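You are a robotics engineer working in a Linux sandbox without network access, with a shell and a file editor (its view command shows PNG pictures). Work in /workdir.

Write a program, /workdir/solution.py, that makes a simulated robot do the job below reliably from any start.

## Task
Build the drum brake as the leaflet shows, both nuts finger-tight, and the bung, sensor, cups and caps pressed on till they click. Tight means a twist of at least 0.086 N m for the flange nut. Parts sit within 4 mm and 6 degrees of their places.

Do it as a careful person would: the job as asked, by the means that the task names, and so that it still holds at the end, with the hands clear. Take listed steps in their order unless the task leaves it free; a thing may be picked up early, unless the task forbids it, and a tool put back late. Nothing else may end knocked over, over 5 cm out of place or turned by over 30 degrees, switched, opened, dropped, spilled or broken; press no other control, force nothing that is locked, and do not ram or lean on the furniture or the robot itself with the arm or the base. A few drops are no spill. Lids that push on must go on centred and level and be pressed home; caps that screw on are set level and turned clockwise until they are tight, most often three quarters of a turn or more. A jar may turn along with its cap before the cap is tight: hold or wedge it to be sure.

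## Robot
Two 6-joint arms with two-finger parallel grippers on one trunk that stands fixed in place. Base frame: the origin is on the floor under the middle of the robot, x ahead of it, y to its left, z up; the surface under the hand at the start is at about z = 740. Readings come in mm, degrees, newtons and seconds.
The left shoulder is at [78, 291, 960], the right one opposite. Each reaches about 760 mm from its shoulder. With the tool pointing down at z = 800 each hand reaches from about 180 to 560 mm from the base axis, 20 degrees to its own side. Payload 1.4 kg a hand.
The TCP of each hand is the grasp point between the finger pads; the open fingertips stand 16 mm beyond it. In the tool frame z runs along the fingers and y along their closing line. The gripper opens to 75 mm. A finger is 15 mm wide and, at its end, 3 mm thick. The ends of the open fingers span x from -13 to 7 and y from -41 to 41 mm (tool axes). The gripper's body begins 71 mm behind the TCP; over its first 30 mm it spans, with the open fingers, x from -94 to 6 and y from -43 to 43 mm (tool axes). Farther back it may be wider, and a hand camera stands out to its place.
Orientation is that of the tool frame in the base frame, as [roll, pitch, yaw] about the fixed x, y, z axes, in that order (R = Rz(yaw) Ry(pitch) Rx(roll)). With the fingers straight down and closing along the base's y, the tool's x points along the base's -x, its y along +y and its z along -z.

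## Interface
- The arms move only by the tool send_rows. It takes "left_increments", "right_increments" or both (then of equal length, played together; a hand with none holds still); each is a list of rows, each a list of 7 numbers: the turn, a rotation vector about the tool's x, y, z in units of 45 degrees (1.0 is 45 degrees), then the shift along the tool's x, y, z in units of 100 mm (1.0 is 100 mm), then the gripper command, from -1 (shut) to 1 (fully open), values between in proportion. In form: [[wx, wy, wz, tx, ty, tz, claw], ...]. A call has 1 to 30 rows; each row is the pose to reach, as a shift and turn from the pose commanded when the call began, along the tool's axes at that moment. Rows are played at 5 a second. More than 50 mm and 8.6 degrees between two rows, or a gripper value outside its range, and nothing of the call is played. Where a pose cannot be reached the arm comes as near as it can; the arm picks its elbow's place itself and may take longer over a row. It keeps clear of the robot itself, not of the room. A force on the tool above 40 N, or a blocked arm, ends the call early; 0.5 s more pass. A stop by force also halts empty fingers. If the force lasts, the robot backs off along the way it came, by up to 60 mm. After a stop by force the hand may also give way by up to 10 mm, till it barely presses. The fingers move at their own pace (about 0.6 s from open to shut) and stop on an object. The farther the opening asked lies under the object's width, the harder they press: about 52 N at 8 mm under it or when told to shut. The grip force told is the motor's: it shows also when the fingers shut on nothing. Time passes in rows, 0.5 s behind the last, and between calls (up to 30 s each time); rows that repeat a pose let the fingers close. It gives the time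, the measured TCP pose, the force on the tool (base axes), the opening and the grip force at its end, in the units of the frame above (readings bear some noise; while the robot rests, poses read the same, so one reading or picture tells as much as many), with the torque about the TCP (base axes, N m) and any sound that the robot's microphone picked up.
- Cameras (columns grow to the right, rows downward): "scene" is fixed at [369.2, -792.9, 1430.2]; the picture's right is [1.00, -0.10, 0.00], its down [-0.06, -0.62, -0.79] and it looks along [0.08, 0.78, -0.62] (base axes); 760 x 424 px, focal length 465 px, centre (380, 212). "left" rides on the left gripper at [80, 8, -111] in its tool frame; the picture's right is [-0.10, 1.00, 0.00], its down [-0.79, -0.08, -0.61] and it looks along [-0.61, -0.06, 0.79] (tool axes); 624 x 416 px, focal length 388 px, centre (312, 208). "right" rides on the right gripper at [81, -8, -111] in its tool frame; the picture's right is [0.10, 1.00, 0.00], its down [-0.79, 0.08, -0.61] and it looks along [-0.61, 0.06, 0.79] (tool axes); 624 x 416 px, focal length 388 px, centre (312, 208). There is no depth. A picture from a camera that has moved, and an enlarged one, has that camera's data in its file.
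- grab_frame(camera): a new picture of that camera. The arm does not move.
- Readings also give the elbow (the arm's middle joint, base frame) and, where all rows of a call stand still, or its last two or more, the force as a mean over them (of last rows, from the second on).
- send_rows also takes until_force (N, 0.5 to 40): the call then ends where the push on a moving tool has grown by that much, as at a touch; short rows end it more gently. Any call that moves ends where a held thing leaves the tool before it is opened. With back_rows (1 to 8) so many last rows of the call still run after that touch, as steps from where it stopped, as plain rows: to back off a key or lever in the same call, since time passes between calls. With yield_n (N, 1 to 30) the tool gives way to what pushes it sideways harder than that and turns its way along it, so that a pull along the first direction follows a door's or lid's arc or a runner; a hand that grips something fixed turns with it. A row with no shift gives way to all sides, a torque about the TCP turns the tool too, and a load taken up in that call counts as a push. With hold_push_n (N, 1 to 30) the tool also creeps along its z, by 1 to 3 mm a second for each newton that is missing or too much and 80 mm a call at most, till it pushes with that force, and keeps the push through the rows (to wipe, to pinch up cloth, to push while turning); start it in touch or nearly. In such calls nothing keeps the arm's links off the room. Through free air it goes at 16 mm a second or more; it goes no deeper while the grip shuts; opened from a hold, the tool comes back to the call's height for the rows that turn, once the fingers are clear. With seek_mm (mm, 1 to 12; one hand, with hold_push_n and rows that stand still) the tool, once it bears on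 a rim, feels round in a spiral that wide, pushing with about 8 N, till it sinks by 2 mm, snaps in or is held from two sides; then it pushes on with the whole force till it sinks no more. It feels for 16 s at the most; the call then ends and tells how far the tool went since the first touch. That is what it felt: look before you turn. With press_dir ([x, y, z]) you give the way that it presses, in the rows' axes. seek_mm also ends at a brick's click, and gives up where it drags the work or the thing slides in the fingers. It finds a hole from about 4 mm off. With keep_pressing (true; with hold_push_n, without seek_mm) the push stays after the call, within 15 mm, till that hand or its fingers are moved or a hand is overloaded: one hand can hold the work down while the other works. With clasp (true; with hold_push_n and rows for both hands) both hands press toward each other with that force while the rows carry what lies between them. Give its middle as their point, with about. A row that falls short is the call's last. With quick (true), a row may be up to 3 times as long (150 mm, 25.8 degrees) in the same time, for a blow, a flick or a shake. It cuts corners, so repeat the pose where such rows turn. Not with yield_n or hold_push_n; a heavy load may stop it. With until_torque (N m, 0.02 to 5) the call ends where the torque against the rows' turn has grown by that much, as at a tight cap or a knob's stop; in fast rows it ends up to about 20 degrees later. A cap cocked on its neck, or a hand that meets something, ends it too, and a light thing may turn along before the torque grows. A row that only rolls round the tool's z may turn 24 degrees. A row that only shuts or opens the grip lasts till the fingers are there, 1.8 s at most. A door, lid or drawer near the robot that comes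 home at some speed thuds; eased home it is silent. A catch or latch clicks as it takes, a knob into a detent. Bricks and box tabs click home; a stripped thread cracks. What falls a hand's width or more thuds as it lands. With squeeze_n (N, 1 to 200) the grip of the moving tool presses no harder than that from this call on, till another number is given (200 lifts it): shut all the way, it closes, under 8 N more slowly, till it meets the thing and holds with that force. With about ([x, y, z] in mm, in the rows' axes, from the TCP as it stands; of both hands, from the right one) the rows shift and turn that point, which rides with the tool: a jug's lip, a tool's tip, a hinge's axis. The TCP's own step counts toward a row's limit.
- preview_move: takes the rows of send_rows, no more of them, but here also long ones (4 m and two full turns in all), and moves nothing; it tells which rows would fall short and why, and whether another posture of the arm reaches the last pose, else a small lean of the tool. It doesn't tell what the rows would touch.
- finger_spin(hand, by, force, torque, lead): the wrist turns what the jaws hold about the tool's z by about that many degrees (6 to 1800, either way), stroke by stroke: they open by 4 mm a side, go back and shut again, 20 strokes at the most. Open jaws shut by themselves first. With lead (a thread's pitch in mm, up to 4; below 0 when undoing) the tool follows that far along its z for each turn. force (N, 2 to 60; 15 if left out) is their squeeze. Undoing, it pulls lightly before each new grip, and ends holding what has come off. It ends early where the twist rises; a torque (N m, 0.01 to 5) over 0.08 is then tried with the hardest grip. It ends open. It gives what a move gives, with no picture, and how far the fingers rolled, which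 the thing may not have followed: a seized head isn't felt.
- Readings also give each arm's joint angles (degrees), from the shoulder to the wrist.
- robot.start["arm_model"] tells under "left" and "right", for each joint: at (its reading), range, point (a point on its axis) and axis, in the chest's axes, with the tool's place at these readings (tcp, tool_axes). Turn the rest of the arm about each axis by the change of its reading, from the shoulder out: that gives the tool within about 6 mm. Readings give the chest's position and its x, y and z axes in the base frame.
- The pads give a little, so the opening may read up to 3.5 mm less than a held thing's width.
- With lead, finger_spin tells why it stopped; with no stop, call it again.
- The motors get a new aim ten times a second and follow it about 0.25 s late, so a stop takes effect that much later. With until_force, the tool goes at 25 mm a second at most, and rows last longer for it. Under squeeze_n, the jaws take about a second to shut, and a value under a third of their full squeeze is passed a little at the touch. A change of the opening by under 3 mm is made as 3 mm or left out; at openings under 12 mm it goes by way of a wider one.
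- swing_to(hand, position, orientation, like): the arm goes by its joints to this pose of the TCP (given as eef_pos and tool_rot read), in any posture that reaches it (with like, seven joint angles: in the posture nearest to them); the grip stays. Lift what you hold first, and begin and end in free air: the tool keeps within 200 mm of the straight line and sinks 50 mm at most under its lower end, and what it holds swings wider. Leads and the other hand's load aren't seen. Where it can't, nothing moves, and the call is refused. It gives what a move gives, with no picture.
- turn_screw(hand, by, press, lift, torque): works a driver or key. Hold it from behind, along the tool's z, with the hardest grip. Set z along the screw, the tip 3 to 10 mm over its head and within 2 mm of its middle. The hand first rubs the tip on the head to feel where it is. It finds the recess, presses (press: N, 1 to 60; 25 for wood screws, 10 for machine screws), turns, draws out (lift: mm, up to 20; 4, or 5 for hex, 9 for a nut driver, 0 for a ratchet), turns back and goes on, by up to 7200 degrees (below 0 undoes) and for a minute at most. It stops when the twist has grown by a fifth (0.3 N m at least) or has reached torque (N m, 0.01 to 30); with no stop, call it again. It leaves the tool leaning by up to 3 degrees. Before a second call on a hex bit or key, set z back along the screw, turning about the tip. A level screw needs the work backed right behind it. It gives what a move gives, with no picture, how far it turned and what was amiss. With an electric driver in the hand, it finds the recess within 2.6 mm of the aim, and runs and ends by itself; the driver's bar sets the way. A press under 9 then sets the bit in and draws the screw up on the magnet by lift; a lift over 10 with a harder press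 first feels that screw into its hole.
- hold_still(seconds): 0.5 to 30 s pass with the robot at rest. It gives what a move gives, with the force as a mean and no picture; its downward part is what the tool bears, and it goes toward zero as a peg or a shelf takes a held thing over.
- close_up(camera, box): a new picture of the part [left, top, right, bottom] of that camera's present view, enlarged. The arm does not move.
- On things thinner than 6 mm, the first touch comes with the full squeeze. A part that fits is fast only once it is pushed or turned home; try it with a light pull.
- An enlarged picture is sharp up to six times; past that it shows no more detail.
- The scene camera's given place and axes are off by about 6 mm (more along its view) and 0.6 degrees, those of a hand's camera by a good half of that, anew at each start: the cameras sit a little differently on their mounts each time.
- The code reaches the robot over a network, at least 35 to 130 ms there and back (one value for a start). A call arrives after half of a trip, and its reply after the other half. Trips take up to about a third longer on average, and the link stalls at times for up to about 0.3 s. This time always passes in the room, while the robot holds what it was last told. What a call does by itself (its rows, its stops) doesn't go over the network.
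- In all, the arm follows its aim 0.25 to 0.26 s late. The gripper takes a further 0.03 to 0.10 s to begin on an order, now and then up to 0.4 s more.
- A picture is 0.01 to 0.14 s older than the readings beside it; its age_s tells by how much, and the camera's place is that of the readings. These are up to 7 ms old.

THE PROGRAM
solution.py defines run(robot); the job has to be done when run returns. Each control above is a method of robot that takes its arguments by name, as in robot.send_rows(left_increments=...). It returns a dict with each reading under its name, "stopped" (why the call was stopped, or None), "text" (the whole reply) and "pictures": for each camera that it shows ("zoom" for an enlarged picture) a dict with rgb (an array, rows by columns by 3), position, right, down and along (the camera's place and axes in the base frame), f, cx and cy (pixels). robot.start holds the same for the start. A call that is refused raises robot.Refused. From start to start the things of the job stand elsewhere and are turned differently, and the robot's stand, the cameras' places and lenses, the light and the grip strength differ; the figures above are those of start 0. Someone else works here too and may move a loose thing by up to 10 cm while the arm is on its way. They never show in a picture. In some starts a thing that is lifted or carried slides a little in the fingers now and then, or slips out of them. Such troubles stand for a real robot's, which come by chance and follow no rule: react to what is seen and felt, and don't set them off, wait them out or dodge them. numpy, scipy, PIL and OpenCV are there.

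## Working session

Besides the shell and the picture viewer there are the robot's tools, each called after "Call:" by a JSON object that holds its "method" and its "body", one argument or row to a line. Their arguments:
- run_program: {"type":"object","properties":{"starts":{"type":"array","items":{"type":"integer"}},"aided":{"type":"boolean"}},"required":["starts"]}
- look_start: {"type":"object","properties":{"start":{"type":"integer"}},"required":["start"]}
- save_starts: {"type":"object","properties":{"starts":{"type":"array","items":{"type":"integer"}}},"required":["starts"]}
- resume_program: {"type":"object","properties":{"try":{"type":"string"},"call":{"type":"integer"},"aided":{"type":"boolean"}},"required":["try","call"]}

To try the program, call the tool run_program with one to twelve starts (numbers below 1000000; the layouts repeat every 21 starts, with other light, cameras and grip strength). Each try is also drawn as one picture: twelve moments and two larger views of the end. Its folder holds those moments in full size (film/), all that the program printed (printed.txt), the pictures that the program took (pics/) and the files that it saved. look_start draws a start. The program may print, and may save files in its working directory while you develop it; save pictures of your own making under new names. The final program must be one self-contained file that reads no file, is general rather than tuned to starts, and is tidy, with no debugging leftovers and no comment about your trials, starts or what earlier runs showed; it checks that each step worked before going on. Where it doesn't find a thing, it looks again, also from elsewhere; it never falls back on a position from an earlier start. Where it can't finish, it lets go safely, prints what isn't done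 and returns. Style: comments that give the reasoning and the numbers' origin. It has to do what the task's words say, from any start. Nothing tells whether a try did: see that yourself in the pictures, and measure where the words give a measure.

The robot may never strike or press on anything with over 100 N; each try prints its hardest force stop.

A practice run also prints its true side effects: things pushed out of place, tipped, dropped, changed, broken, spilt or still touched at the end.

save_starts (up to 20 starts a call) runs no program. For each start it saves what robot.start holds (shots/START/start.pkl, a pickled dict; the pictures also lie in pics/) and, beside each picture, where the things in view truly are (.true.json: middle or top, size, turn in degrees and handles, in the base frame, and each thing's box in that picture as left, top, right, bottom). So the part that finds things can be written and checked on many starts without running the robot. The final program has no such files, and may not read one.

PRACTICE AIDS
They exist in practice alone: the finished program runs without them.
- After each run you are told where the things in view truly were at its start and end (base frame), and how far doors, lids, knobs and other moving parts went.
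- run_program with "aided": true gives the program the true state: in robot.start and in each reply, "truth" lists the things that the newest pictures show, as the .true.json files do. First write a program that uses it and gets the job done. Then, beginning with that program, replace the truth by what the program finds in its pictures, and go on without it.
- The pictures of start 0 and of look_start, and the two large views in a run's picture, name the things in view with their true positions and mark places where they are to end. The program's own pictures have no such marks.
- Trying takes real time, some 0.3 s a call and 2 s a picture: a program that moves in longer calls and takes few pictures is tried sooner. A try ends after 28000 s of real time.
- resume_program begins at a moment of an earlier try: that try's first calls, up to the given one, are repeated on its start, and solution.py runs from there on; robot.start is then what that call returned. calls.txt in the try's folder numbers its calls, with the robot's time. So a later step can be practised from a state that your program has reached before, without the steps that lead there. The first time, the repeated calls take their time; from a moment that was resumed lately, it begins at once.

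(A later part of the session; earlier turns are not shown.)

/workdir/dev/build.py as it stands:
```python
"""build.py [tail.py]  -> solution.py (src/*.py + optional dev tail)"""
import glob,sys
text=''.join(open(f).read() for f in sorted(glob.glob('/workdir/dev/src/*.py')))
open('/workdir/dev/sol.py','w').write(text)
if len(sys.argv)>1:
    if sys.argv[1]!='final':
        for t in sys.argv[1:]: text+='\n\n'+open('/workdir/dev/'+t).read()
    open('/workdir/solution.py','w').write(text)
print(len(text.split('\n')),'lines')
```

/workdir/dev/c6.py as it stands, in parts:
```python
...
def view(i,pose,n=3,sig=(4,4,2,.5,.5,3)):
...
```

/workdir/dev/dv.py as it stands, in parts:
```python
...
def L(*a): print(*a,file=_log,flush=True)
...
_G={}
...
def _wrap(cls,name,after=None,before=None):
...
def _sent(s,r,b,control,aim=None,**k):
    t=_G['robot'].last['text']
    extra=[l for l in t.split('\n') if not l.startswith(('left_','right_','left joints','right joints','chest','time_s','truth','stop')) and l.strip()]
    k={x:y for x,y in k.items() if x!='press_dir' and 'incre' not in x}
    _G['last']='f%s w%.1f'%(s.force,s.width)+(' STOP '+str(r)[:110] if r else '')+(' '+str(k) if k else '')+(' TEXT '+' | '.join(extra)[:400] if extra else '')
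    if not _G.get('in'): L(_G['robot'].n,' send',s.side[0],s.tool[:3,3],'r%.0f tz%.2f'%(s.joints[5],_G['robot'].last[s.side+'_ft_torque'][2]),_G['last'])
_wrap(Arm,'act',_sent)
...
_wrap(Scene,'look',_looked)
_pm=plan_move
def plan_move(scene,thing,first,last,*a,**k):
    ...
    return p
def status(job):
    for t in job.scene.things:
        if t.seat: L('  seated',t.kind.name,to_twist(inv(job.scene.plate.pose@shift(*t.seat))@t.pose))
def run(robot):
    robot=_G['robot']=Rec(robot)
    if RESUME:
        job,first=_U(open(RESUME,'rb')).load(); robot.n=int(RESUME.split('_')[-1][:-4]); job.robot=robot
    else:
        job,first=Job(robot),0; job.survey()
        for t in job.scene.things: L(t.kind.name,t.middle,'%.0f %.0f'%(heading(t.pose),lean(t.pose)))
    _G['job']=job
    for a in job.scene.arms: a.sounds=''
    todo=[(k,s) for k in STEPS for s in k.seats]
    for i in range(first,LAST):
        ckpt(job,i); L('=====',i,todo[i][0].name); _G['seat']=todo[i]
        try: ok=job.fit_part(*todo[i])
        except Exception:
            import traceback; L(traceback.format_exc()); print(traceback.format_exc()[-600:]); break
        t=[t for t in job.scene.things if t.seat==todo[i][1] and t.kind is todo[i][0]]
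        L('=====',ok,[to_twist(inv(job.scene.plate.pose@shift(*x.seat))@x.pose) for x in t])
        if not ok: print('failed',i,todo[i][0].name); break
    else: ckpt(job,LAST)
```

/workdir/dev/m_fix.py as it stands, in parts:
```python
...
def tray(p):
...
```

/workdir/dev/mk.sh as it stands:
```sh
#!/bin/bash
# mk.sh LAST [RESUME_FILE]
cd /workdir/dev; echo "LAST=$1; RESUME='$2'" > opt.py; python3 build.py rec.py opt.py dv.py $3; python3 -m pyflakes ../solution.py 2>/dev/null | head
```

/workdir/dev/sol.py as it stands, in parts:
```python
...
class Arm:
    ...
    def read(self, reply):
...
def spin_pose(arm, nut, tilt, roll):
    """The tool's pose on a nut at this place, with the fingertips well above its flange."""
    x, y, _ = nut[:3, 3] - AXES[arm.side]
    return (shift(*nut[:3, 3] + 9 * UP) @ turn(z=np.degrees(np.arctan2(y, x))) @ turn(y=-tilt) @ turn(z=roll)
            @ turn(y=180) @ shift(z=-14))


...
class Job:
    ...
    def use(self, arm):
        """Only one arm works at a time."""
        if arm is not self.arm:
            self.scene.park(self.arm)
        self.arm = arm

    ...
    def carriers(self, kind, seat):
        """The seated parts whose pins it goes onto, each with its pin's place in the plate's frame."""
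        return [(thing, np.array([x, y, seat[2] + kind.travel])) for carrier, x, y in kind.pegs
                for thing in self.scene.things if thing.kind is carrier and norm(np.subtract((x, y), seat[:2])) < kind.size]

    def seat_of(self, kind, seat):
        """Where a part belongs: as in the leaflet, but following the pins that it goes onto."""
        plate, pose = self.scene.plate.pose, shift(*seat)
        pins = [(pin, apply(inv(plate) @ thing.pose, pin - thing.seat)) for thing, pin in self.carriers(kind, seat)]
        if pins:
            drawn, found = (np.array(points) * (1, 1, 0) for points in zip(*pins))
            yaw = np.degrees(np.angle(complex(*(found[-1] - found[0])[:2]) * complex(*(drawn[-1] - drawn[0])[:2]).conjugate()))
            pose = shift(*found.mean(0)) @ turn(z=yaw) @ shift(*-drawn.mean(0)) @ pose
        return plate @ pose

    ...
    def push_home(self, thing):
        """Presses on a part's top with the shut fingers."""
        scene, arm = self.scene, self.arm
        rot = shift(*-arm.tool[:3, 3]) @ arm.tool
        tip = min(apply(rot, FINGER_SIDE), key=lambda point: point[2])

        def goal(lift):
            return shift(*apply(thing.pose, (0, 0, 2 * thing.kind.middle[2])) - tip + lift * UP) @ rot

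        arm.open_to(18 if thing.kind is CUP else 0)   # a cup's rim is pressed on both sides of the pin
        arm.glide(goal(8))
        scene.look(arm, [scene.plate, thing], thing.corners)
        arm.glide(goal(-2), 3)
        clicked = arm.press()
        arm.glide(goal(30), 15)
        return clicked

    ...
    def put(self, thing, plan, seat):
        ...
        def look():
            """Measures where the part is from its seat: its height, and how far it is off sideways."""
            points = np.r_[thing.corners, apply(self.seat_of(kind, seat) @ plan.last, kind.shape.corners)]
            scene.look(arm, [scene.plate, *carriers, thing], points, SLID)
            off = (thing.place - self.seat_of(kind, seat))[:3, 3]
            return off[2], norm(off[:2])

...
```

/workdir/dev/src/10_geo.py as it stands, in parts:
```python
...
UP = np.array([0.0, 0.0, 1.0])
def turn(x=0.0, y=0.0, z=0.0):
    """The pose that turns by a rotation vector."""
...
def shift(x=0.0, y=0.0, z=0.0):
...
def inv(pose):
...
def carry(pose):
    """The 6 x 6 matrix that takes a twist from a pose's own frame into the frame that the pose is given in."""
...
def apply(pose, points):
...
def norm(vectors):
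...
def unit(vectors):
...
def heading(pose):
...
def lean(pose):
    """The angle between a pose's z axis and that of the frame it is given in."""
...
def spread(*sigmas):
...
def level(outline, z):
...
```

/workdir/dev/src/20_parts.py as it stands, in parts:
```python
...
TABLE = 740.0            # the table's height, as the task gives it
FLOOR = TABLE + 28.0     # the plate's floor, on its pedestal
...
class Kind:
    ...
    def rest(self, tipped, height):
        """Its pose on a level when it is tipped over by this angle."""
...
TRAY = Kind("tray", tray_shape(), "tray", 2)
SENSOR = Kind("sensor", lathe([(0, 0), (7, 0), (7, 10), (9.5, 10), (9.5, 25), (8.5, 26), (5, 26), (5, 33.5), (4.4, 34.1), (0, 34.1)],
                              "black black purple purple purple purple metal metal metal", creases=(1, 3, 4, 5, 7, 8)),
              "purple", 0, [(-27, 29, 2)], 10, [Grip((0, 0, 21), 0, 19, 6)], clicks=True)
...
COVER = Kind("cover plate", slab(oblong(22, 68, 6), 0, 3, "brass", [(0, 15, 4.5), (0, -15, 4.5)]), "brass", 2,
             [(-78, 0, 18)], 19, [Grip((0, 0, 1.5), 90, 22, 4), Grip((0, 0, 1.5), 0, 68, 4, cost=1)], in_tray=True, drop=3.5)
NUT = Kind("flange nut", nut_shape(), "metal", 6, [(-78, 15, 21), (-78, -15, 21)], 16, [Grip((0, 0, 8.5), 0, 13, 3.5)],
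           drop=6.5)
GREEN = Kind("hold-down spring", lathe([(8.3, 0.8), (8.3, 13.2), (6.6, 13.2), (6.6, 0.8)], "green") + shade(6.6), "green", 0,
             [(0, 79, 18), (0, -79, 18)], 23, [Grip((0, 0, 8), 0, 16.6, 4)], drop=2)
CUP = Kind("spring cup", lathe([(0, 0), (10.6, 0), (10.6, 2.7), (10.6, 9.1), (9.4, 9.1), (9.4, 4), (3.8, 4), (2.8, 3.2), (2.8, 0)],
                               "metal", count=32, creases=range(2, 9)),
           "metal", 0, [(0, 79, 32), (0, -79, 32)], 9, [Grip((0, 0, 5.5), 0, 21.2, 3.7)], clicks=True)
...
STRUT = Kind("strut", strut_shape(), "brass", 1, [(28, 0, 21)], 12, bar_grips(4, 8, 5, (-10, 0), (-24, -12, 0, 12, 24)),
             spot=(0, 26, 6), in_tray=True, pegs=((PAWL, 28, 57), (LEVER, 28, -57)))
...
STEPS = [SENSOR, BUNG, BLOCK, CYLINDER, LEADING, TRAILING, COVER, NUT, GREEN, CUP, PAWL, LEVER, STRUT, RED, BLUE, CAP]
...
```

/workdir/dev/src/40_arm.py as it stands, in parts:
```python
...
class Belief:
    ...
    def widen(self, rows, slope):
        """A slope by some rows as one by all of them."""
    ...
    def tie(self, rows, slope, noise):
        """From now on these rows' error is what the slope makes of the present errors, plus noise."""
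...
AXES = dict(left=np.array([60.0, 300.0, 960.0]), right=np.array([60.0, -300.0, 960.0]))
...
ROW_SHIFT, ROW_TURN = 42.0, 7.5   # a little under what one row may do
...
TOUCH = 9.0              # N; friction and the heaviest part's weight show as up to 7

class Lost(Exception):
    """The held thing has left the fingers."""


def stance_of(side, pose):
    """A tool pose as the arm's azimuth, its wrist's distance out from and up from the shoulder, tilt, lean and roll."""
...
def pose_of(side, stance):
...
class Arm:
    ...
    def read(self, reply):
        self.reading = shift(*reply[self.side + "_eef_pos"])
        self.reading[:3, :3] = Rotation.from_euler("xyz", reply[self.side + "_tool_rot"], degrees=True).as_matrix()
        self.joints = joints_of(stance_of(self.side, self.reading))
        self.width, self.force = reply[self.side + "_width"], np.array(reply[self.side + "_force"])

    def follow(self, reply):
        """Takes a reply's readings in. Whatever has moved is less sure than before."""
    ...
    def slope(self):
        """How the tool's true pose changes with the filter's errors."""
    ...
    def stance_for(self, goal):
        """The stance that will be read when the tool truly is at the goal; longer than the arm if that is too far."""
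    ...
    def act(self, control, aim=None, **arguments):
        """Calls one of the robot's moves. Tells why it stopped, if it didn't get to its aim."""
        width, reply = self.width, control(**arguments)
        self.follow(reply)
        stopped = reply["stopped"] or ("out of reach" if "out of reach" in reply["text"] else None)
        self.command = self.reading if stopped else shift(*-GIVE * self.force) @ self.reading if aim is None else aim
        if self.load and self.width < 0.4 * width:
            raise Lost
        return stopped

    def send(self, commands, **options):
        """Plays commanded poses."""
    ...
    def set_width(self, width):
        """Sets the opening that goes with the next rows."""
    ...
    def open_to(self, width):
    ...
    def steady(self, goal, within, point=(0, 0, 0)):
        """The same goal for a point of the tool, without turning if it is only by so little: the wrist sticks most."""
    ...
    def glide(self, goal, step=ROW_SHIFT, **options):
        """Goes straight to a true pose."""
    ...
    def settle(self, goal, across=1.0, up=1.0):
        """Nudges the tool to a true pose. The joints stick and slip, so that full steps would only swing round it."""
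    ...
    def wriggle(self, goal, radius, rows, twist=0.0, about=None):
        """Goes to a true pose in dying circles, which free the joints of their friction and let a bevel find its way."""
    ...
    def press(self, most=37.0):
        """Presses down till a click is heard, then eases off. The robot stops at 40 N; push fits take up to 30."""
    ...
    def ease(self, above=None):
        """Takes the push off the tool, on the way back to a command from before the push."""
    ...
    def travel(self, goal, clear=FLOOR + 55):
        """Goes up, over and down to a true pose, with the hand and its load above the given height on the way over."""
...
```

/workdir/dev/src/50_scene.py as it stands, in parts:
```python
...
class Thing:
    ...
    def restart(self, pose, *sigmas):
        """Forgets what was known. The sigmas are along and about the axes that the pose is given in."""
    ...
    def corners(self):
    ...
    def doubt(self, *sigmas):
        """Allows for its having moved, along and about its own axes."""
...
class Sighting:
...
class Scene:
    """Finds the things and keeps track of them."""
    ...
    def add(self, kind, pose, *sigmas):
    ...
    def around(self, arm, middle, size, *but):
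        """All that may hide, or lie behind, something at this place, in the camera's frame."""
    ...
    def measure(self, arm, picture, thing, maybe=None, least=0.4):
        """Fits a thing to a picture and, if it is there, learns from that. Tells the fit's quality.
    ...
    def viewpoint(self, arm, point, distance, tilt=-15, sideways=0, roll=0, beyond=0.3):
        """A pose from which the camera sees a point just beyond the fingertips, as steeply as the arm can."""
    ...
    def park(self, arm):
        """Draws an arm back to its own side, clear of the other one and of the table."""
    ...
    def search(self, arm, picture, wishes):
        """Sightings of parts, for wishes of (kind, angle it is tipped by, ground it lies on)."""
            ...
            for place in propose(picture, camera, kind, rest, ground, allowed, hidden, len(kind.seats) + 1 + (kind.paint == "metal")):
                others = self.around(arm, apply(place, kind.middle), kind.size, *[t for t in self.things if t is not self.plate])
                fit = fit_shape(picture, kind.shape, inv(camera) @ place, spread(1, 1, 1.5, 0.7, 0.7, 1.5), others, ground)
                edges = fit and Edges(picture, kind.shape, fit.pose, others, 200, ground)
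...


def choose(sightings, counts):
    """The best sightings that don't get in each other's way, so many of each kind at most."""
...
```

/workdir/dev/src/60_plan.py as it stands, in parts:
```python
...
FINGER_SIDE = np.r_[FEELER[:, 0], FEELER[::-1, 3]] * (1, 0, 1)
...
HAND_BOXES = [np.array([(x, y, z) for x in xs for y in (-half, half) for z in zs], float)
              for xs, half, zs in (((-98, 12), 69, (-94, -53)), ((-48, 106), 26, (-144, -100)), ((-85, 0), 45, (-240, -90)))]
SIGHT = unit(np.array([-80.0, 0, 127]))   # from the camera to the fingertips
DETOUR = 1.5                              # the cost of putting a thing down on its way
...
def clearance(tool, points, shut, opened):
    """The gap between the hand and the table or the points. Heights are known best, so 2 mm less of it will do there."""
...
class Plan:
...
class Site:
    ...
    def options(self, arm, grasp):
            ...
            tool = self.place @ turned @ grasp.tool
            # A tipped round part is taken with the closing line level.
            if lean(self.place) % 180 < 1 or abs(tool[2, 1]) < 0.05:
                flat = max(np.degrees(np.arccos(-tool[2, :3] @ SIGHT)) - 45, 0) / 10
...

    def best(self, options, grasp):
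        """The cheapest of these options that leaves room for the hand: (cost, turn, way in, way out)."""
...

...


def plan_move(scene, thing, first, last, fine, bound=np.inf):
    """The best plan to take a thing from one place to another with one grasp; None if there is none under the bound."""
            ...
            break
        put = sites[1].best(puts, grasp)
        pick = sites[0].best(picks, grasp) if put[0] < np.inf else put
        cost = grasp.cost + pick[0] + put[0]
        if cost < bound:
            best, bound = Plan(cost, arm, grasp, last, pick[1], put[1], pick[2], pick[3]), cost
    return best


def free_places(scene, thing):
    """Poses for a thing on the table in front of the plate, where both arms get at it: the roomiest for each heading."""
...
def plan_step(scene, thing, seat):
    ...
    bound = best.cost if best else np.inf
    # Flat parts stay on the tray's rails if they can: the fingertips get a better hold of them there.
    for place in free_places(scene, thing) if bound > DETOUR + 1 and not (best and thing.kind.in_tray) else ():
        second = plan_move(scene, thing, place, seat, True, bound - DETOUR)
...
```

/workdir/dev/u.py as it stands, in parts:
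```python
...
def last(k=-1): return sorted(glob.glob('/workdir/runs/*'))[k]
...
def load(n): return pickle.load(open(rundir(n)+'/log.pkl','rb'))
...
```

```bash
cd /workdir/dev; python3 - <<'EOF'
p='src/60_plan.py'; s=open(p).read()
s=s.replace("((-48, 106), 26, (-144, -100))","((-48, 102), 24, (-144, -106))")
a=s.index("    def best(self, options, grasp):"); b=s.index("def plan_move")
s=s[:a]+'''    def best(self, options, grasp, bound):
        """The cheapest of these options that leaves room for the hand: (cost, turn, way in, way out)."""
        def price(gap):
            return max(4.5 - gap, 0) ** 2 / 4 if gap > 1.5 else np.inf

        def easiest(tool, ways, shut, opened, past_it):
            best, there = (np.inf, None), clearance(tool, self.points, shut, opened)
            for way in ways:
                if norm(way) / 40 + price(there) >= best[0]:
                    break
                steps = [shift(*way * share + lift * UP) @ tool for share, lift in ((0.5, 0), (1, 1), (1, 10), (1, 22), (1, 36))]
                gap = min(there, *(clearance(step, self.points, shut, opened) for step in steps))
                if past_it and way.any():
                    gap = min(gap, *(clearance(step, self.own, opened, opened + 0.1) for step in steps))
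                best = min(best, (norm(way) / 40 + price(gap), way), key=lambda one: one[0])
            return best

        best, width, opening = (bound, None, None, None), grasp.grip.width, grasp.opening
        for strain, turned in options:
            tool = self.place @ turned @ grasp.tool
            if (strain < best[0] and strain + 2 * price(clearance(tool, self.points, width + 2, opening)) < best[0]
                    and clearance(tool, self.own, opening, opening + 0.1) > 2):
                cost_in, way_in = easiest(tool, self.ways_in, width + 2, opening, True)
                cost_out, way_out = (easiest(tool, self.ways_out, width, width + 2, False) if len(self.ways_in) > 1
                                     else (cost_in, way_in))
                if strain + cost_in + cost_out < best[0]:
                    best = strain + cost_in + cost_out, turned, way_in, way_out
        return best


'''+s[b:]
s=s.replace('''        put = sites[1].best(puts, grasp)
        pick = sites[0].best(picks, grasp) if put[0] < np.inf else put
        cost = grasp.cost + pick[0] + put[0]
        if cost < bound:
            best, bound = Plan(cost, arm, grasp, last, pick[1], put[1], pick[2], pick[3]), cost
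''','''        put = sites[1].best(puts, grasp, bound - grasp.cost - picks[0][0])
        pick = put if put[1] is None else sites[0].best(picks, grasp, bound - grasp.cost - put[0])
        if pick[1] is not None:
            bound = grasp.cost + pick[0] + put[0]
            best = Plan(bound, arm, grasp, last, pick[1], put[1], pick[2], pick[3])
''')
s=s.replace('''    # Flat parts stay on the tray's rails if they can: the fingertips get a better hold of them there.
    for place in free_places(scene, thing) if bound > DETOUR + 1 and not (best and thing.kind.in_tray) else ():''','''    # The cover is too flat, and the strut too uneven, to be taken well from the bare table.
    for place in free_places(scene, thing) if bound > DETOUR + 1 and not (best and thing.kind in (COVER, STRUT)) else ():''')
open(p,'w').write(s)
EOF
python3 build.py; (python3 p5.py 0 1 2  > /tmp/a.txt 2>&1 &  python3 p5.py 6 9 10 > /tmp/b.txt 2>&1; wait; cat /tmp/a.txt /tmp/b.txt)
python3 - <<'EOF'
import json,glob,numpy as np
for s in range(20):
    T={}
    for f in glob.glob('/workdir/shots/%d/**/*.true.json'%s,recursive=True):
        d=json.load(open(f)); d=d if isinstance(d,list) else d.get('things',d)
        for t in d: T[(t['name'],round(t.get('middle',t.get('top'))[0]))]=t.get('middle',t.get('top'))
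    far=sorted(((min(np.hypot(p[0]-60,p[1]-300),np.hypot(p[0]-60,p[1]+300)),n[0],p) for n,p in T.items()),reverse=True)[:2]
    print(s,[(int(d),n[:8],int(p[0]),int(p[1])) for d,n,p in far])
EOF
```

```text
1621 lines
0 52s  |senso l40> l16 c0.3 [9s] |bung l20 c1.1 |ancho l8 c0.7 |wheel l23 c5.2 |leadi l16 c1.1 |trail r16 c2.7 |cover l12 c3.2 |flang l8 c0.7 [5s] |flang r16> l12 c0.7 [7s] |hold- r4> l16 c2.3 |hold- r24 c4.6 |cup r0> l20 c1.9 [5s] |cup r20 c2.5 |pawl l36> l24 c1.9 |handb l48> r28 c3.5 |strut l14 c3.0 |red r28> l32 c7.7 |blue r20 c4.2 |cap l24 c5.9 |cap l36 c7.6
1 33s  |senso l12 c0.2 |bung l16 c0.8 |ancho l4 c0.6 |wheel l20 c3.7 |leadi l12 c1.4 |trail r16 c2.7 |cover l4 c2.1 |flang l8 c0.6 |flang l12 c0.7 |hold- r16> l16 c1.3 |hold- r24 c4.6 |cup r0> l16 c1.2 |cup r20 c3.1 |pawl l32> l20 c1.1 |handb l44> r28 c3.4 |strut l20 c2.6 |red r52> l28 c6.3 |blue r40> l12 c2.4 |cap r0> l24 c4.9 |cap r32 c7.8
2 26s  |senso l12 c0.3 |bung l16 c0.7 |ancho l4 c0.6 |wheel l23 c3.4 |leadi l12 c1.2 |trail r16 c2.9 |cover l12 c3.3 |flang l8 c0.6 |flang l8 c0.9 |hold- l20 c2.3 |hold- r20 c3.8 |cup r0> l16 c1.1 |cup r16 c2.5 |pawl l36> l20 c1.0 |handb l44> r24 c3.2 |strut l20 c2.1 |red r44> l28 c6.1 |blue r20 c3.7 |cap l24 c4.6 |cap l32 c6.3
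6 35s  |senso l16 c0.3 |bung missing |ancho l4 c0.6 |wheel l23 c3.8 |leadi l12 c1.0 |trail r20 c2.1 |cover l20 c6.6 |flang l8 c0.6 |flang l12 c0.7 |hold- r0> l16 c1.5 |hold- r24 c5.4 |cup r0> l16 c1.3 |cup r24 c2.9 |pawl l20 c1.4 |handb l28 c4.7 |strut l17 c2.6 |red r48> l28 c6.7 |blue r36> l12 c2.4 |cap l24 c5.1 [6s] |cap r48> l32 c6.8 [5s]
9 31s  |senso l24 c2.5 |bung l20 c1.0 |ancho l8 c0.7 |wheel l23 c4.9 |leadi l12 c1.5 |trail r16 c1.7 |cover l12 c2.4 |flang l8 c0.6 |flang l12 c0.7 |hold- r0> l16 c2.0 |hold- r24 c4.3 |cup r0> l16 c1.7 [5s] |cup r20 c2.4 |pawl l32> l20 c1.7 |handb l40> r28 c3.4 |strut l17 c2.8 |red r24> l28 c7.4 |blue r20 c4.0 |cap l24 c5.7 |cap r32 c7.8
10 32s  |senso r56> l12 c0.1 |bung l16 c0.5 |ancho l0 c0.6 |wheel l23 c2.8 |leadi l12 c1.0 |trail r16 c1.8 |cover l32 c11.3 |flang l4 c0.5 |flang l8 c0.6 |hold- r0> l12 c1.0 |hold- r20 c3.2 |cup r0> l12 c1.0 |cup r12 c2.4 |pawl l28> l20 c0.9 |handb l40> r24 c2.7 |strut l20 c2.1 |red r28> l28 c5.7 |blue r20 c3.6 |cap l24 c4.1 |cap r28 c7.0Traceback (most recent call last):
  File "<stdin>", line 6, in <module>
TypeError: 'NoneType' object is not subscriptable
```

```bash
cd /workdir/dev; python3 - <<'EOF'
import json,glob,numpy as np
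for s in range(20):
    T={}
    for f in glob.glob('/workdir/shots/%d/**/*.true.json'%s,recursive=True):
        d=json.load(open(f)); d=d if isinstance(d,list) else d.get('things',d)
        for t in d:
            p=[v for k,v in t.items() if k.startswith(('middle','top'))]
            if p: T[(t['name'],round(p[0][0]))]=p[0]
    far=sorted(((min(np.hypot(p[0]-60,p[1]-300),np.hypot(p[0]-60,p[1]+300)),n[0],p) for n,p in T.items()),reverse=True)[:2]
    print(s,[(int(d),n[:8],int(p[0]),int(p[1])) for d,n,p in far],end='; ')
EOF
```

```text
0 []; 1 []; 2 []; 3 []; 4 []; 5 []; 6 []; 7 []; 8 []; 9 []; 10 []; 11 []; 12 []; 13 []; 14 []; 15 []; 16 []; 17 []; 18 []; 19 []; 
```

```bash
cd /workdir/dev; f=$(find ../shots/3 -name '*.true.json' | head -1); echo $f; head -c 500 $f
```

```text
../shots/3/pics/000_scene.true.json
{"time_s": 0.0, "things": [{"name": "wheel cylinder", "centre": [344.0, 241.0, 757.0], "size": [76.0, 27.0, 34.0], "yaw": -102.0, "tilt": 0, "foot_top_z": [740.0, 774.0], "box": [224, 124, 240, 138]}, {"name": "anchor block", "centre": [333.0, 346.0, 749.0], "size": [48.0, 20.0, 18.0], "yaw": -57.0, "tilt": 0, "foot_top_z": [740.0, 758.0], "box": [199, 107, 224, 125]}, {"name": "anchor cover plate", "centre": [456.0, 365.0, 754.0], "size": [68.0, 22.0, 3.0], "yaw": -88.0, "tilt": 0, "foot_top_z"
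```

```bash
cd /workdir/dev; python3 - <<'EOF'
import json,glob,numpy as np
for s in range(20):
    T={}
    for f in glob.glob('/workdir/shots/%d/**/*.true.json'%s,recursive=True):
        for t in json.load(open(f))['things']: T[(t['name'],round(t['centre'][0]))]=t['centre']
    far=sorted(((min(np.hypot(p[0]-60,p[1]-300),np.hypot(p[0]-60,p[1]+300)),n[0],p) for n,p in T.items()),reverse=True)[:2]
    print(s,[(int(d),n[:8],int(p[0]),int(p[1])) for d,n,p in far],end='; ')
EOF
```

```text
0 [(643, 'handbrak', 698, 383), (609, 'adjuster', 664, 382)]; 1 [(697, 'red retu', 757, -275), (636, 'handbrak', 689, 399)]; 2 [(657, 'handbrak', 705, 429), (624, 'adjuster', 673, 420)]; 3 [(666, 'red retu', 725, -254), (601, 'blue ret', 660, -261)]; 4 [(604, 'blue ret', 662, -248), (603, 'handbrak', 645, 448)]; 5 [(667, 'red retu', 723, -223), (586, 'green ho', 638, -200)]; 6 [(637, 'red retu', 697, -306), (607, 'blue ret', 655, -175)]; 7 [(594, 'blue ret', 654, -321), (588, 'red retu', 631, -159)]; 8 [(671, 'red retu', 728, -234), (562, 'green ho', 621, -256)]; 9 [(617, 'handbrak', 662, 439), (585, 'adjuster', 633, 421)]; 10 [(631, 'handbrak', 682, 411), (597, 'adjuster', 649, 402)]; 11 [(599, 'red retu', 659, -332), (539, 'handbrak', 596, 357)]; 12 [(683, 'handbrak', 737, 392), (649, 'adjuster', 703, 394)]; 13 [(634, 'handbrak', 686, 403), (600, 'adjuster', 652, 402)]; 14 [(592, 'red retu', 652, -297), (548, 'handbrak', 596, 415)]; 15 [(601, 'red retu', 657, -223), (600, 'handbrak', 657, 364)]; 16 [(700, 'red retu', 759, -254), (534, 'handbrak', 592, 353)]; 17 [(630, 'red retu', 690, -290), (559, 'handbrak', 616, 361)]; 18 [(641, 'handbrak', 693, 401), (607, 'adjuster', 660, 397)]; 19 [(568, 'handbrak', 621, 393), (563, 'red retu', 619, -229)]; 
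```

```bash
cd /workdir/dev; cp -r src /tmp/src_026; python3 - <<'EOF'
p='src/40_arm.py'; s=open(p).read()
s=s.replace('''        self.width, self.force = reply[self.side + "_width"], np.array(reply[self.side + "_force"])
''','''        self.width, self.force = reply[self.side + "_width"], np.array(reply[self.side + "_force"])
        self.twist = -self.reading[:3, 2] @ reply[self.side + "_ft_torque"]   # against a clockwise roll
''')
open(p,'w').write(s)
p='src/60_plan.py'; s=open(p).read()
s=s.replace('''            # A tipped round part is taken with the closing line level.
            if lean(self.place) % 180 < 1 or abs(tool[2, 1]) < 0.05:''','''            # A round part that lies on its side is taken with the closing line about level.
            if self.kind.symmetry or abs(self.place[2, 2]) > 0.9 or abs(tool[2, 1]) < 0.14:''')
open(p,'w').write(s)
p='src/50_scene.py'; s=open(p).read()
s=s.replace('''                others = self.around(arm, apply(place, kind.middle), kind.size, *[t for t in self.things if t is not self.plate])
''','''                others = self.around(arm, apply(place, kind.middle), kind.size, *[one for one in self.things if one.kind.seats])
''')
open(p,'w').write(s)
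EOF
cat > src/70_job.py <<'EOF'


# ---------------------------------------------------------------- the job

SLID = (2, 2, 2, 4, 4, 4)   # how far a part may slide in the fingers, or shift as it is let go
SEEN = 0.5                  # the least quality of a true fit from close by; most are at 0.6 to 0.8
SURE = 0.68                 # no false sighting scores this high
PITCH = 1.25                # of the M8 studs
LAST_ROLL = -108.0          # where a stroke on a nut ends, just short of the wrist's limit
TIGHT = 0.22                # N m: the task's 0.086, the wrist's friction of up to 0.07, and some to spare


def spin_pose(arm, nut, tilt, roll):
    """The tool's pose on a nut at this place, with the fingertips well above its flange."""
    x, y, _ = nut[:3, 3] - AXES[arm.side]
    return (shift(*nut[:3, 3] + 9 * UP) @ turn(z=np.degrees(np.arctan2(y, x))) @ turn(y=-tilt) @ turn(z=roll)
            @ turn(y=180) @ shift(z=-14))


def wishes(kind):
    """The ways in which a kind of part is laid out."""
    return [(kind, 0, "tray" if kind.in_tray else "table")] + [(kind, 90, "table")] * (kind is SENSOR)


class Job:
    def __init__(self, robot):
        self.scene, self.mirages = Scene(robot), []
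        self.arm = self.scene.arms[1]
        self.views = [(arm, np.array([x, 20 + side * y, TABLE])) for arm, side in zip(self.scene.arms[::-1], (-1, 1))
                      for x, y in ((380, 40), (345, 250), (430, 250), (515, 250), (600, 250))]

    def use(self, arm):
        """Only one arm works at a time."""
        if arm is not self.arm:
            self.scene.park(self.arm)
        self.arm = arm

    # ------------------------------------------------------------ finding

    def find_plate(self):
        """Finds the plate. Seen from three sides, it also tells each arm's errors."""
        scene = self.scene
        for arm, side in zip(scene.arms, (1, -1)):
            self.use(arm)
            for distance, tilt, sideways, roll in ((330, 0, 0, 0), (270, -10, 0, 50), (270, 15, 15, -40)):
                middle = scene.plate.pose[:3, 3] if scene.plate else np.array([520, 20, FLOOR])
                arm.travel(scene.viewpoint(arm, middle, distance, tilt, side * sideways, side * roll, 0.17))
                picture = arm.picture()
                if not scene.plate:
                    scene.find_plate(arm, picture)
                if scene.plate:
                    scene.measure(arm, picture, scene.plate)

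    def survey(self, views, needed):
        """Looks at these points for all that is missing, till the needed kinds are surely found."""
        scene, counts = self.scene, {kind: len(kind.seats) or 1 for kind in STEPS + [TRAY]}
        sightings = [Sighting(thing.kind, thing.place, np.inf, -1) for thing in scene.things if thing.kind in counts]
        for arm, point in views:
            sure = [one.kind for one in choose(sightings, counts) if one.score > SURE]
            kinds = [kind for kind in counts if sure.count(kind) < counts[kind]]
            if not set(kinds) & set(needed):
                break
            self.use(arm)
            arm.travel(scene.viewpoint(arm, point, 290))
            picture = arm.picture()
            scene.measure(arm, picture, scene.plate)
            found = scene.search(arm, picture, [wish for kind in kinds if kind not in (NUT, CUP) for wish in wishes(kind)])
            faint = [wish for kind in kinds if kind in (NUT, GREEN, CUP) for wish in wishes(kind)]
            for box in ([0, 0, 330, 220], [294, 0, 624, 220]) if faint else ():
                found += scene.search(arm, arm.picture(box), faint)
            for one in found:
                one.score -= 0.2 * sum(kind is one.kind and norm(middle - one.middle) < 15 for kind, middle in self.mirages)
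            sightings += found
        for one in choose(sightings, counts):
            if one.view >= 0:
                scene.add(one.kind, one.place, 4, 4, 0.3, 0.2, 0.2, 3)

    def look_for(self, kind, point):
        """Searches for a part round a point first, then all over the table."""
        arm = min(self.scene.arms, key=lambda arm: norm((point - AXES[arm.side])[:2]) - 60 * (arm is self.arm))
        out = unit((point - AXES[arm.side]) * (1, 1, 0))
        points = [np.r_[point[:2], TABLE] + step * out for step in (-20, -85, 45)]
        self.survey([(arm, point) for point in points if self.scene.viewpoint(arm, point, 290) is not None]
                    + sorted(self.views, key=lambda view: (view[0] is not arm, norm(view[1] - point))), [kind])

    def forget(self, thing):
        """A part on the tray may have gone with the tray."""
        self.scene.things = [one for one in self.scene.things if one is not thing and not
                             (thing.kind.in_tray and not thing.holder and not one.seat and (one.kind.in_tray or one.kind is TRAY))]

    # ------------------------------------------------------------ taking and leaving

    def pick(self, thing, plan):
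        scene, arm, grasp = self.scene, plan.arm, plan.grasp

        def goal(lift, out=1):
            return shift(*plan.way_in * out + lift * UP) @ thing.pose @ plan.first @ grasp.tool

        self.use(arm)
        arm.set_width(grasp.opening)
        above = thing.corners[:, 2].max() + 6 - apply(goal(0), FINGER_SIDE)[:, 2].min()
        arm.travel(goal(above + 30))
        if scene.look(arm, [thing], thing.corners) < SEEN:
            self.mirages.append((thing.kind, thing.middle))
            raise Mishap("it isn't where it was seen")
        arm.glide(goal(above))
        scene.look(arm, [thing], thing.corners)
        arm.settle(goal(above), 3, 4)
        blocked = arm.glide(arm.steady(goal(0.5), 1), 5, until_force=TOUCH)
        if plan.way_in.any() and not blocked:
            blocked = arm.glide(arm.steady(goal(0.5, 0), 1), 5, until_force=TOUCH)
        if not blocked:
            arm.settle(goal(0, 0), 2, 0.9)
            arm.open_to(0)
        if blocked or not -4.5 < arm.width - grasp.grip.width < 2:
            arm.open_to(grasp.opening)
            arm.glide(goal(3), 10)
            arm.glide(goal(above), 10)
            raise Mishap("the fingers didn't get hold of it")
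        # The fingers have pushed it into line; along them it is where it was seen.
        point = grasp.grip.point
        held = apply(inv(arm.tool) @ thing.pose @ plan.first, point) * (1, 0, 1)
        thing.restart(shift(*held - apply(inv(grasp.tool), point)) @ inv(grasp.tool), 1, 0.3, 1, 0.7, 1, 0.7)
        thing.holder, arm.load = arm, thing
        start = arm.tool
        if plan.way_out.any():
            arm.glide(shift(*plan.way_out + 2 * UP) @ start, 10)
        arm.glide(shift(*plan.way_out + 40 * UP) @ start, 20)
        scene.look(arm, [thing], thing.corners, SLID)

    def release(self, thing, plan, fall):
        arm, place = plan.arm, thing.place
        self.scene.belief.tie(thing.rows, thing.slope(), spread(0.5, 0.5, 0.7, 1, 1, 0.5))
        thing.pose, thing.holder, arm.load = shift(z=-fall) @ place, None, None
        arm.open_to(plan.grasp.opening)
        arm.glide(shift(z=45) @ arm.tool, 15)
        thing.pose = thing.pose @ inv(plan.last)
        thing.belief.tie(thing.rows, thing.belief.widen(thing.rows, carry(plan.last)), np.zeros((6, 6)))

    def set_down(self, thing, plan):
        """Stands a held part on the table. The touch tells the height better than the arm does."""
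        scene, arm = self.scene, plan.arm

        def goal(lift):
            return shift(z=lift) @ plan.goal @ plan.last @ inv(thing.pose)

        arm.travel(goal(20))
        scene.look(arm, [scene.plate, thing], None, SLID)
        arm.glide(goal(6), 8)
        arm.glide(arm.steady(goal(-14), 1), 4, until_force=TOUCH)
        self.release(thing, plan, 0)
        flat = thing.pose @ inv(plan.goal)
        thing.restart(shift(*(thing.pose - plan.goal)[:2, 3]) @ plan.goal @ turn(z=heading(flat)), 3, 3, 0.3, 0.2, 0.2, 3)
        scene.look(arm, [thing], thing.corners)

    # ------------------------------------------------------------ fitting

    def carriers(self, kind, seat):
        """The seated parts whose pins it goes onto, each with its pin's place in the plate's frame."""
        return [(thing, np.array([x, y, seat[2] + kind.travel])) for carrier, x, y in kind.pegs
                for thing in self.scene.things if thing.kind is carrier and norm(np.subtract((x, y), seat[:2])) < kind.size]

    def seat_of(self, kind, seat):
        """Where a part belongs: as in the leaflet, but following the pins that it goes onto."""
        plate, pose = self.scene.plate.pose, shift(*seat)
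        pins = [(pin, apply(inv(plate) @ thing.pose, pin - thing.seat)) for thing, pin in self.carriers(kind, seat)]
        if pins:
            drawn, found = (np.array(points) * (1, 1, 0) for points in zip(*pins))
            yaw = np.degrees(np.angle(complex(*(found[-1] - found[0])[:2]) * complex(*(drawn[-1] - drawn[0])[:2]).conjugate()))
            pose = shift(*found.mean(0)) @ turn(z=yaw) @ shift(*-drawn.mean(0)) @ pose
        return plate @ pose

    def push_home(self, thing):
        """Presses on a part's top with the shut fingers."""
        scene, arm = self.scene, self.arm
        rot = shift(*-arm.tool[:3, 3]) @ arm.tool
        tip = min(apply(rot, FINGER_SIDE), key=lambda point: point[2])

        def goal(lift):
            return shift(*apply(thing.pose, (0, 0, 2 * thing.kind.middle[2])) - tip + lift * UP) @ rot

        arm.open_to(18 if thing.kind is CUP else 0)   # a cup's rim is pressed on both sides of the pin
        arm.glide(goal(8))
        scene.look(arm, [scene.plate, thing], thing.corners)
        arm.glide(goal(-2), 3)
        clicked = arm.press()
        arm.glide(goal(30), 15)
        return clicked

    def screw_home(self, thing, seat):
        """Spins a nut that stands on its stud down, stroke by stroke. Tells whether it got tight on its seat."""
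        scene, stud, trim = self.scene, self.seat_of(NUT, seat), np.zeros(3)

        def height():
            return (thing.pose - self.seat_of(NUT, seat))[2, 3]

        def goal(roll, lift=0.0):
            return spin_pose(arm, shift(z=max(height(), 0) + lift) @ self.seat_of(NUT, seat), tilt, roll)

        def rolled():
            return stance_of(arm.side, arm.tool @ inv(arm.bend))[5]

        def roll_to(last, step, **options):
            rolls = np.linspace(rolled(), last, int(np.ceil(abs(last - rolled()) / step)) + 1)[1:]
            return arm.send([shift(*trim) @ pose_of(arm.side, arm.stance_for(goal(roll))) for roll in (*rolls, last)],
                            quick=step > ROW_TURN, **options)

        def resists():
            """A stop may come from the joints' friction, so the twist is read at rest. It grows by 0.02 N m a degree."""
            for _ in range(4):
                if rolled() > LAST_ROLL - 2:
                    arm.send([arm.command @ turn(z=4)] * 3)
                if arm.twist > TIGHT:
                    return True
            return False

        # Strokes by a multiple of 60 degrees meet the flats again. The wrist stands 44 mm beside the tool's axis, so
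        # that long ones take more reach. The pads put up with a lean of a few degrees.
        tilt, span, arm = next((tilt, span, arm) for tilt in range(12) for span in (180, 120, 60) for arm in scene.arms
                               if (tilt <= 2 or span == 60) and all(arm.strain(spin_pose(arm, stud, tilt, LAST_ROLL + roll)) < np.inf
                                                                    for roll in range(0, span + 1, 15)))
        first = LAST_ROLL + span
        self.use(arm)
        arm.set_width(23)
        arm.travel(goal(first, 20))
        scene.look(arm, [scene.plate, thing], thing.corners)
        arm.glide(goal(first), 5, until_force=TOUCH)
        trim += (arm.command - arm.reading)[:3, 3]
        for stroke in range(1, 10 * 360 // span):   # it takes six turns
            trim += np.clip(0.5 * (goal(first) - arm.tool)[:3, 3], -1.5, 1.5)
            arm.open_to(0)
            near = height() < 1 + PITCH * span / 360
            tight = near and stroke > 1 and arm.twist > TIGHT / 2 and resists()
            while not tight and rolled() > LAST_ROLL + 10 and roll_to(LAST_ROLL, 7 if near else 15, until_torque=0.13):
                tight = resists()
            arm.open_to(23)
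            turned = first - rolled()
            thing.pose = shift(z=-min(PITCH * turned / 360, max(height(), 0))) @ thing.pose @ turn(z=-turned)
            thing.doubt(0.05, 0.05, 0.2, 0.05, 0.05, 10)
            if not tight:
                roll_to(first, 15)
            if near or tight or stroke * span % 360 == 0:
                scene.look(arm, [scene.plate, thing], thing.corners)
            if tight:
                break
        arm.glide(shift(z=30) @ arm.tool, 10)
        return tight and height() < 1.6

    def put(self, thing, plan, seat):
        scene, arm, kind = self.scene, plan.arm, thing.kind
        carriers = list(dict.fromkeys(thing for thing, _ in self.carriers(kind, seat)))

        def goal(lift):
            tool = shift(z=lift) @ self.seat_of(kind, seat) @ plan.last @ inv(thing.pose)
            return arm.steady(tool, np.degrees(0.4 / kind.size), thing.pose[:3, 3])

        def look():
            """Measures where the part is from its seat: its height, and how far it is off sideways."""
            points = np.r_[thing.corners, apply(self.seat_of(kind, seat) @ plan.last, kind.shape.corners)]
            scene.look(arm, [scene.plate, *carriers, thing], points, SLID)
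            off = (thing.place - self.seat_of(kind, seat))[:3, 3]
            return off[2], norm(off[:2])

        arm.travel(goal(kind.travel + 16))
        arm.sounds = ""
        scene.look(arm, [scene.plate, *carriers, thing], None, SLID)
        for attempt in range(6):
            arm.glide(goal(kind.travel + 4), 8)
            look()
            arm.wriggle(goal(kind.travel - 5), 1 + 0.3 * attempt, 9)
            height, off = look()
            if height < kind.travel - 2 or kind.clicks and off < 0.9:
                break
            arm.glide(goal(kind.travel + 14), 8)
        if not kind.clicks or height > 6:
            arm.glide(goal(kind.drop + 2), 6, until_force=12)
            for _ in range(4):
                arm.wriggle(goal(kind.drop - 2), 0.8, 6, 0.5, thing.middle)
                if look()[1] < 1.5:
                    break
        clicked = kind.clicks and arm.press(28)
        arm.ease()
        height, off = look()
        self.release(thing, plan, 0 if kind is NUT else height)
        if kind is NUT and not self.screw_home(thing, seat):
            raise Mishap("the nut didn't get tight")
        if kind.clicks and not clicked:
            clicked = self.push_home(thing)
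        scene.look(arm, [scene.plate, thing], thing.corners, SLID)
        if kind.clicks and not clicked:
            raise Mishap("it didn't click")
        thing.seat = seat

    def fit_part(self, kind, seat):
        scene, point = self.scene, np.array([400, 0, TABLE])
        for attempt in range(6):
            if not any(thing.kind is kind and not thing.seat for thing in scene.things):
                self.look_for(kind, point)
            goal = shift(z=kind.drop) @ self.seat_of(kind, seat)
            plans = [(plan_step(scene, thing, goal), thing) for thing in scene.things if thing.kind is kind and not thing.seat]
            plans = [one for one in plans if one[0]]
            if not plans:
                return False
            plan, thing = min(plans, key=lambda one: one[0].cost)
            try:
                self.pick(thing, plan)
                if plan.goal is goal:
                    self.put(thing, plan, seat)
                    return True
                self.set_down(thing, plan)
            except Mishap as mishap:
                print(f"{kind.name}: {mishap}")
                point = thing.middle
                self.forget(thing)
                plan.arm.load = thing.holder = None
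                if norm((point - scene.plate.pose[:3, 3])[:2]) < 110:
                    return False
                self.look_for(kind, point)
        return False
EOF
python3 - <<'EOF'
p='/workdir/dev/src/40_arm.py'; s=open(p).read()
s=s.replace('''class Lost(Exception):
    """The held thing has left the fingers."""
''','''class Mishap(Exception):
    """Something went wrong with a part, which has to be found and taken anew."""
''').replace("            raise Lost\n",'            raise Mishap("it has slipped out of the fingers")\n')
open(p,'w').write(s)
p='/workdir/dev/dv.py'; s=open(p).read()
a=s.index('_pm=plan_move'); b=s.index('def status')
s=s[:a]+'''_pm=plan_step
def plan_step(scene,thing,last):
    p=_pm(scene,thing,last); first=thing.pose
    L('plan',thing.kind.name,first[:3,3],'%.0f %.0f'%(heading(first),lean(first)),'NONE' if not p else '%s cost %.1f lean %.0f w%.0f in %.0f out %.0f'%(p.arm.side,p.cost,180-lean(p.grasp.tool),p.grasp.grip.width,norm(p.way_in),norm(p.way_out)),'' if not p else (stance_of(p.arm.side,first@p.first@p.grasp.tool)[3:],stance_of(p.arm.side,p.goal@p.last@p.grasp.tool)[3:]),'RELAY %s'%p.goal[:2,3] if p and p.goal is not last else '')
    return p
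_print=print
def print(*a,**k):
    if 'file' not in k: L('PRINT',_G['robot'].n,*a)
    _print(*a,**k)
def _surveyed(s,r,b,*a,**k):
    for t in s.scene.things:
        if t not in b: L('FOUND',t.kind.name,t.middle,'%.0f %.0f'%(heading(t.pose),lean(t.pose)))
_wrap(Job,'survey',_surveyed,lambda s,*a,**k:list(s.scene.things))
'''+s[b:]
s=s.replace('''        job,first=Job(robot),0; job.survey()
        for t in job.scene.things: L(t.kind.name,t.middle,'%.0f %.0f'%(heading(t.pose),lean(t.pose)))
''','''        job,first=Job(robot),0; job.find_plate(); job.survey(job.views,STEPS+[TRAY])
''')
s=s.replace("    for a in job.scene.arms: a.sounds=''\n","""    if not hasattr(job,'views'):
        job.mirages=[]; job.views=[(arm,np.array([x,20+side*y,TABLE])) for arm,side in zip(job.scene.arms[::-1],(-1,1)) for x,y in ((380,40),(345,250),(430,250),(515,250),(600,250))]
""")
s=s.replace("'r%.0f tz%.2f'%(s.joints[5],_G['robot'].last[s.side+'_ft_torque'][2])","'r%.0f tw%.2f'%(s.joints[5],s.twist)")
open(p,'w').write(s)
EOF
./mk.sh 20 /workdir/runs/024_start1/ck_397.pkl
```

```text
1815 lines
```

Call:
{"method": "resume_program", "body": {
  "try": "024_start1",
  "call": 397
}}

```text
start 1: the program ran to its end; ended at 1320 s after 280 calls; force stops 0; side effects: none; picture: runs/027_start1/film.png
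truly, at the start (base frame, mm): wheel cylinder middle [398.0, 240.0, 757.0], turned -89.0 degrees; anchor block middle [471.0, 382.0, 749.0], turned -110.0 degrees; anchor cover plate middle [540.0, 403.0, 754.0], turned -92.0 degrees; leading brake shoe middle [524.0, 176.0, 756.0], turned -84.0 degrees; green hold-down spring middle [559.0, -255.0, 747.0], turned -66.0 degrees; trailing brake shoe middle [510.0, -89.0, 756.0], turned -107.0 degrees; green hold-down spring middle [615.0, -249.0, 747.0], turned -63.0 degrees; handbrake lever middle [689.0, 399.0, 760.0], turned -2.0 degrees; adjuster pawl middle [655.0, 402.0, 760.0], turned -2.0 degrees; adjuster strut middle [592.0, 401.0, 757.0], turned -92.0 degrees; red return spring middle [757.0, -275.0, 746.0], turned -87.0 degrees; blue return spring middle [689.0, -283.0, 746.0], turned -99.0 degrees; spring cup middle [443.0, -276.0, 744.0], turned -62.0 degrees; teal pivot cap middle [465.0, -218.0, 745.0], turned -80.0 degrees; flange nut middle [344.0, 105.0, 746.0], turned -68.0 degrees; spring cup middle [545.0, -330.0, 744.0], turned -73.0 degrees
truly, at the end (base frame, mm): wheel cylinder middle [608.0, 40.0, 785.0], turned 90.0 degrees; anchor block middle [457.0, 40.0, 777.0], turned 90.0 degrees; anchor cover plate middle [457.0, 40.0, 788.0], turned -90.0 degrees; leading brake shoe middle [533.0, 102.0, 784.0], turned -90.0 degrees; trailing brake shoe middle [533.0, -23.0, 784.0], turned -90.0 degrees; green hold-down spring middle [532.0, -40.0, 793.0], turned 13.0 degrees; handbrake lever middle [540.0, -12.0, 793.0], turned -90.0 degrees; adjuster pawl middle [568.0, 87.0, 793.0], turned -90.0 degrees; adjuster strut middle [565.0, 40.0, 793.0], turned -90.0 degrees; red return spring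 middle [757.0, -275.0, 746.0], turned -87.0 degrees; blue return spring middle [689.0, -283.0, 746.0], turned -99.0 degrees; spring cup middle [535.0, 119.0, 805.0], turned -46.0 degrees; teal pivot cap middle [465.0, -218.0, 745.0], turned -80.0 degrees; flange nut middle [457.0, 55.0, 795.0], turned -60.0 degrees; spring cup middle [535.0, -39.0, 805.0], turned 108.0 degrees; teal pivot cap middle [397.0, -217.0, 745.0], turned -54.0 degrees
spring cup: it isn't where it was seen
red spring: it isn't where it was seen
failed 16 red spring
```

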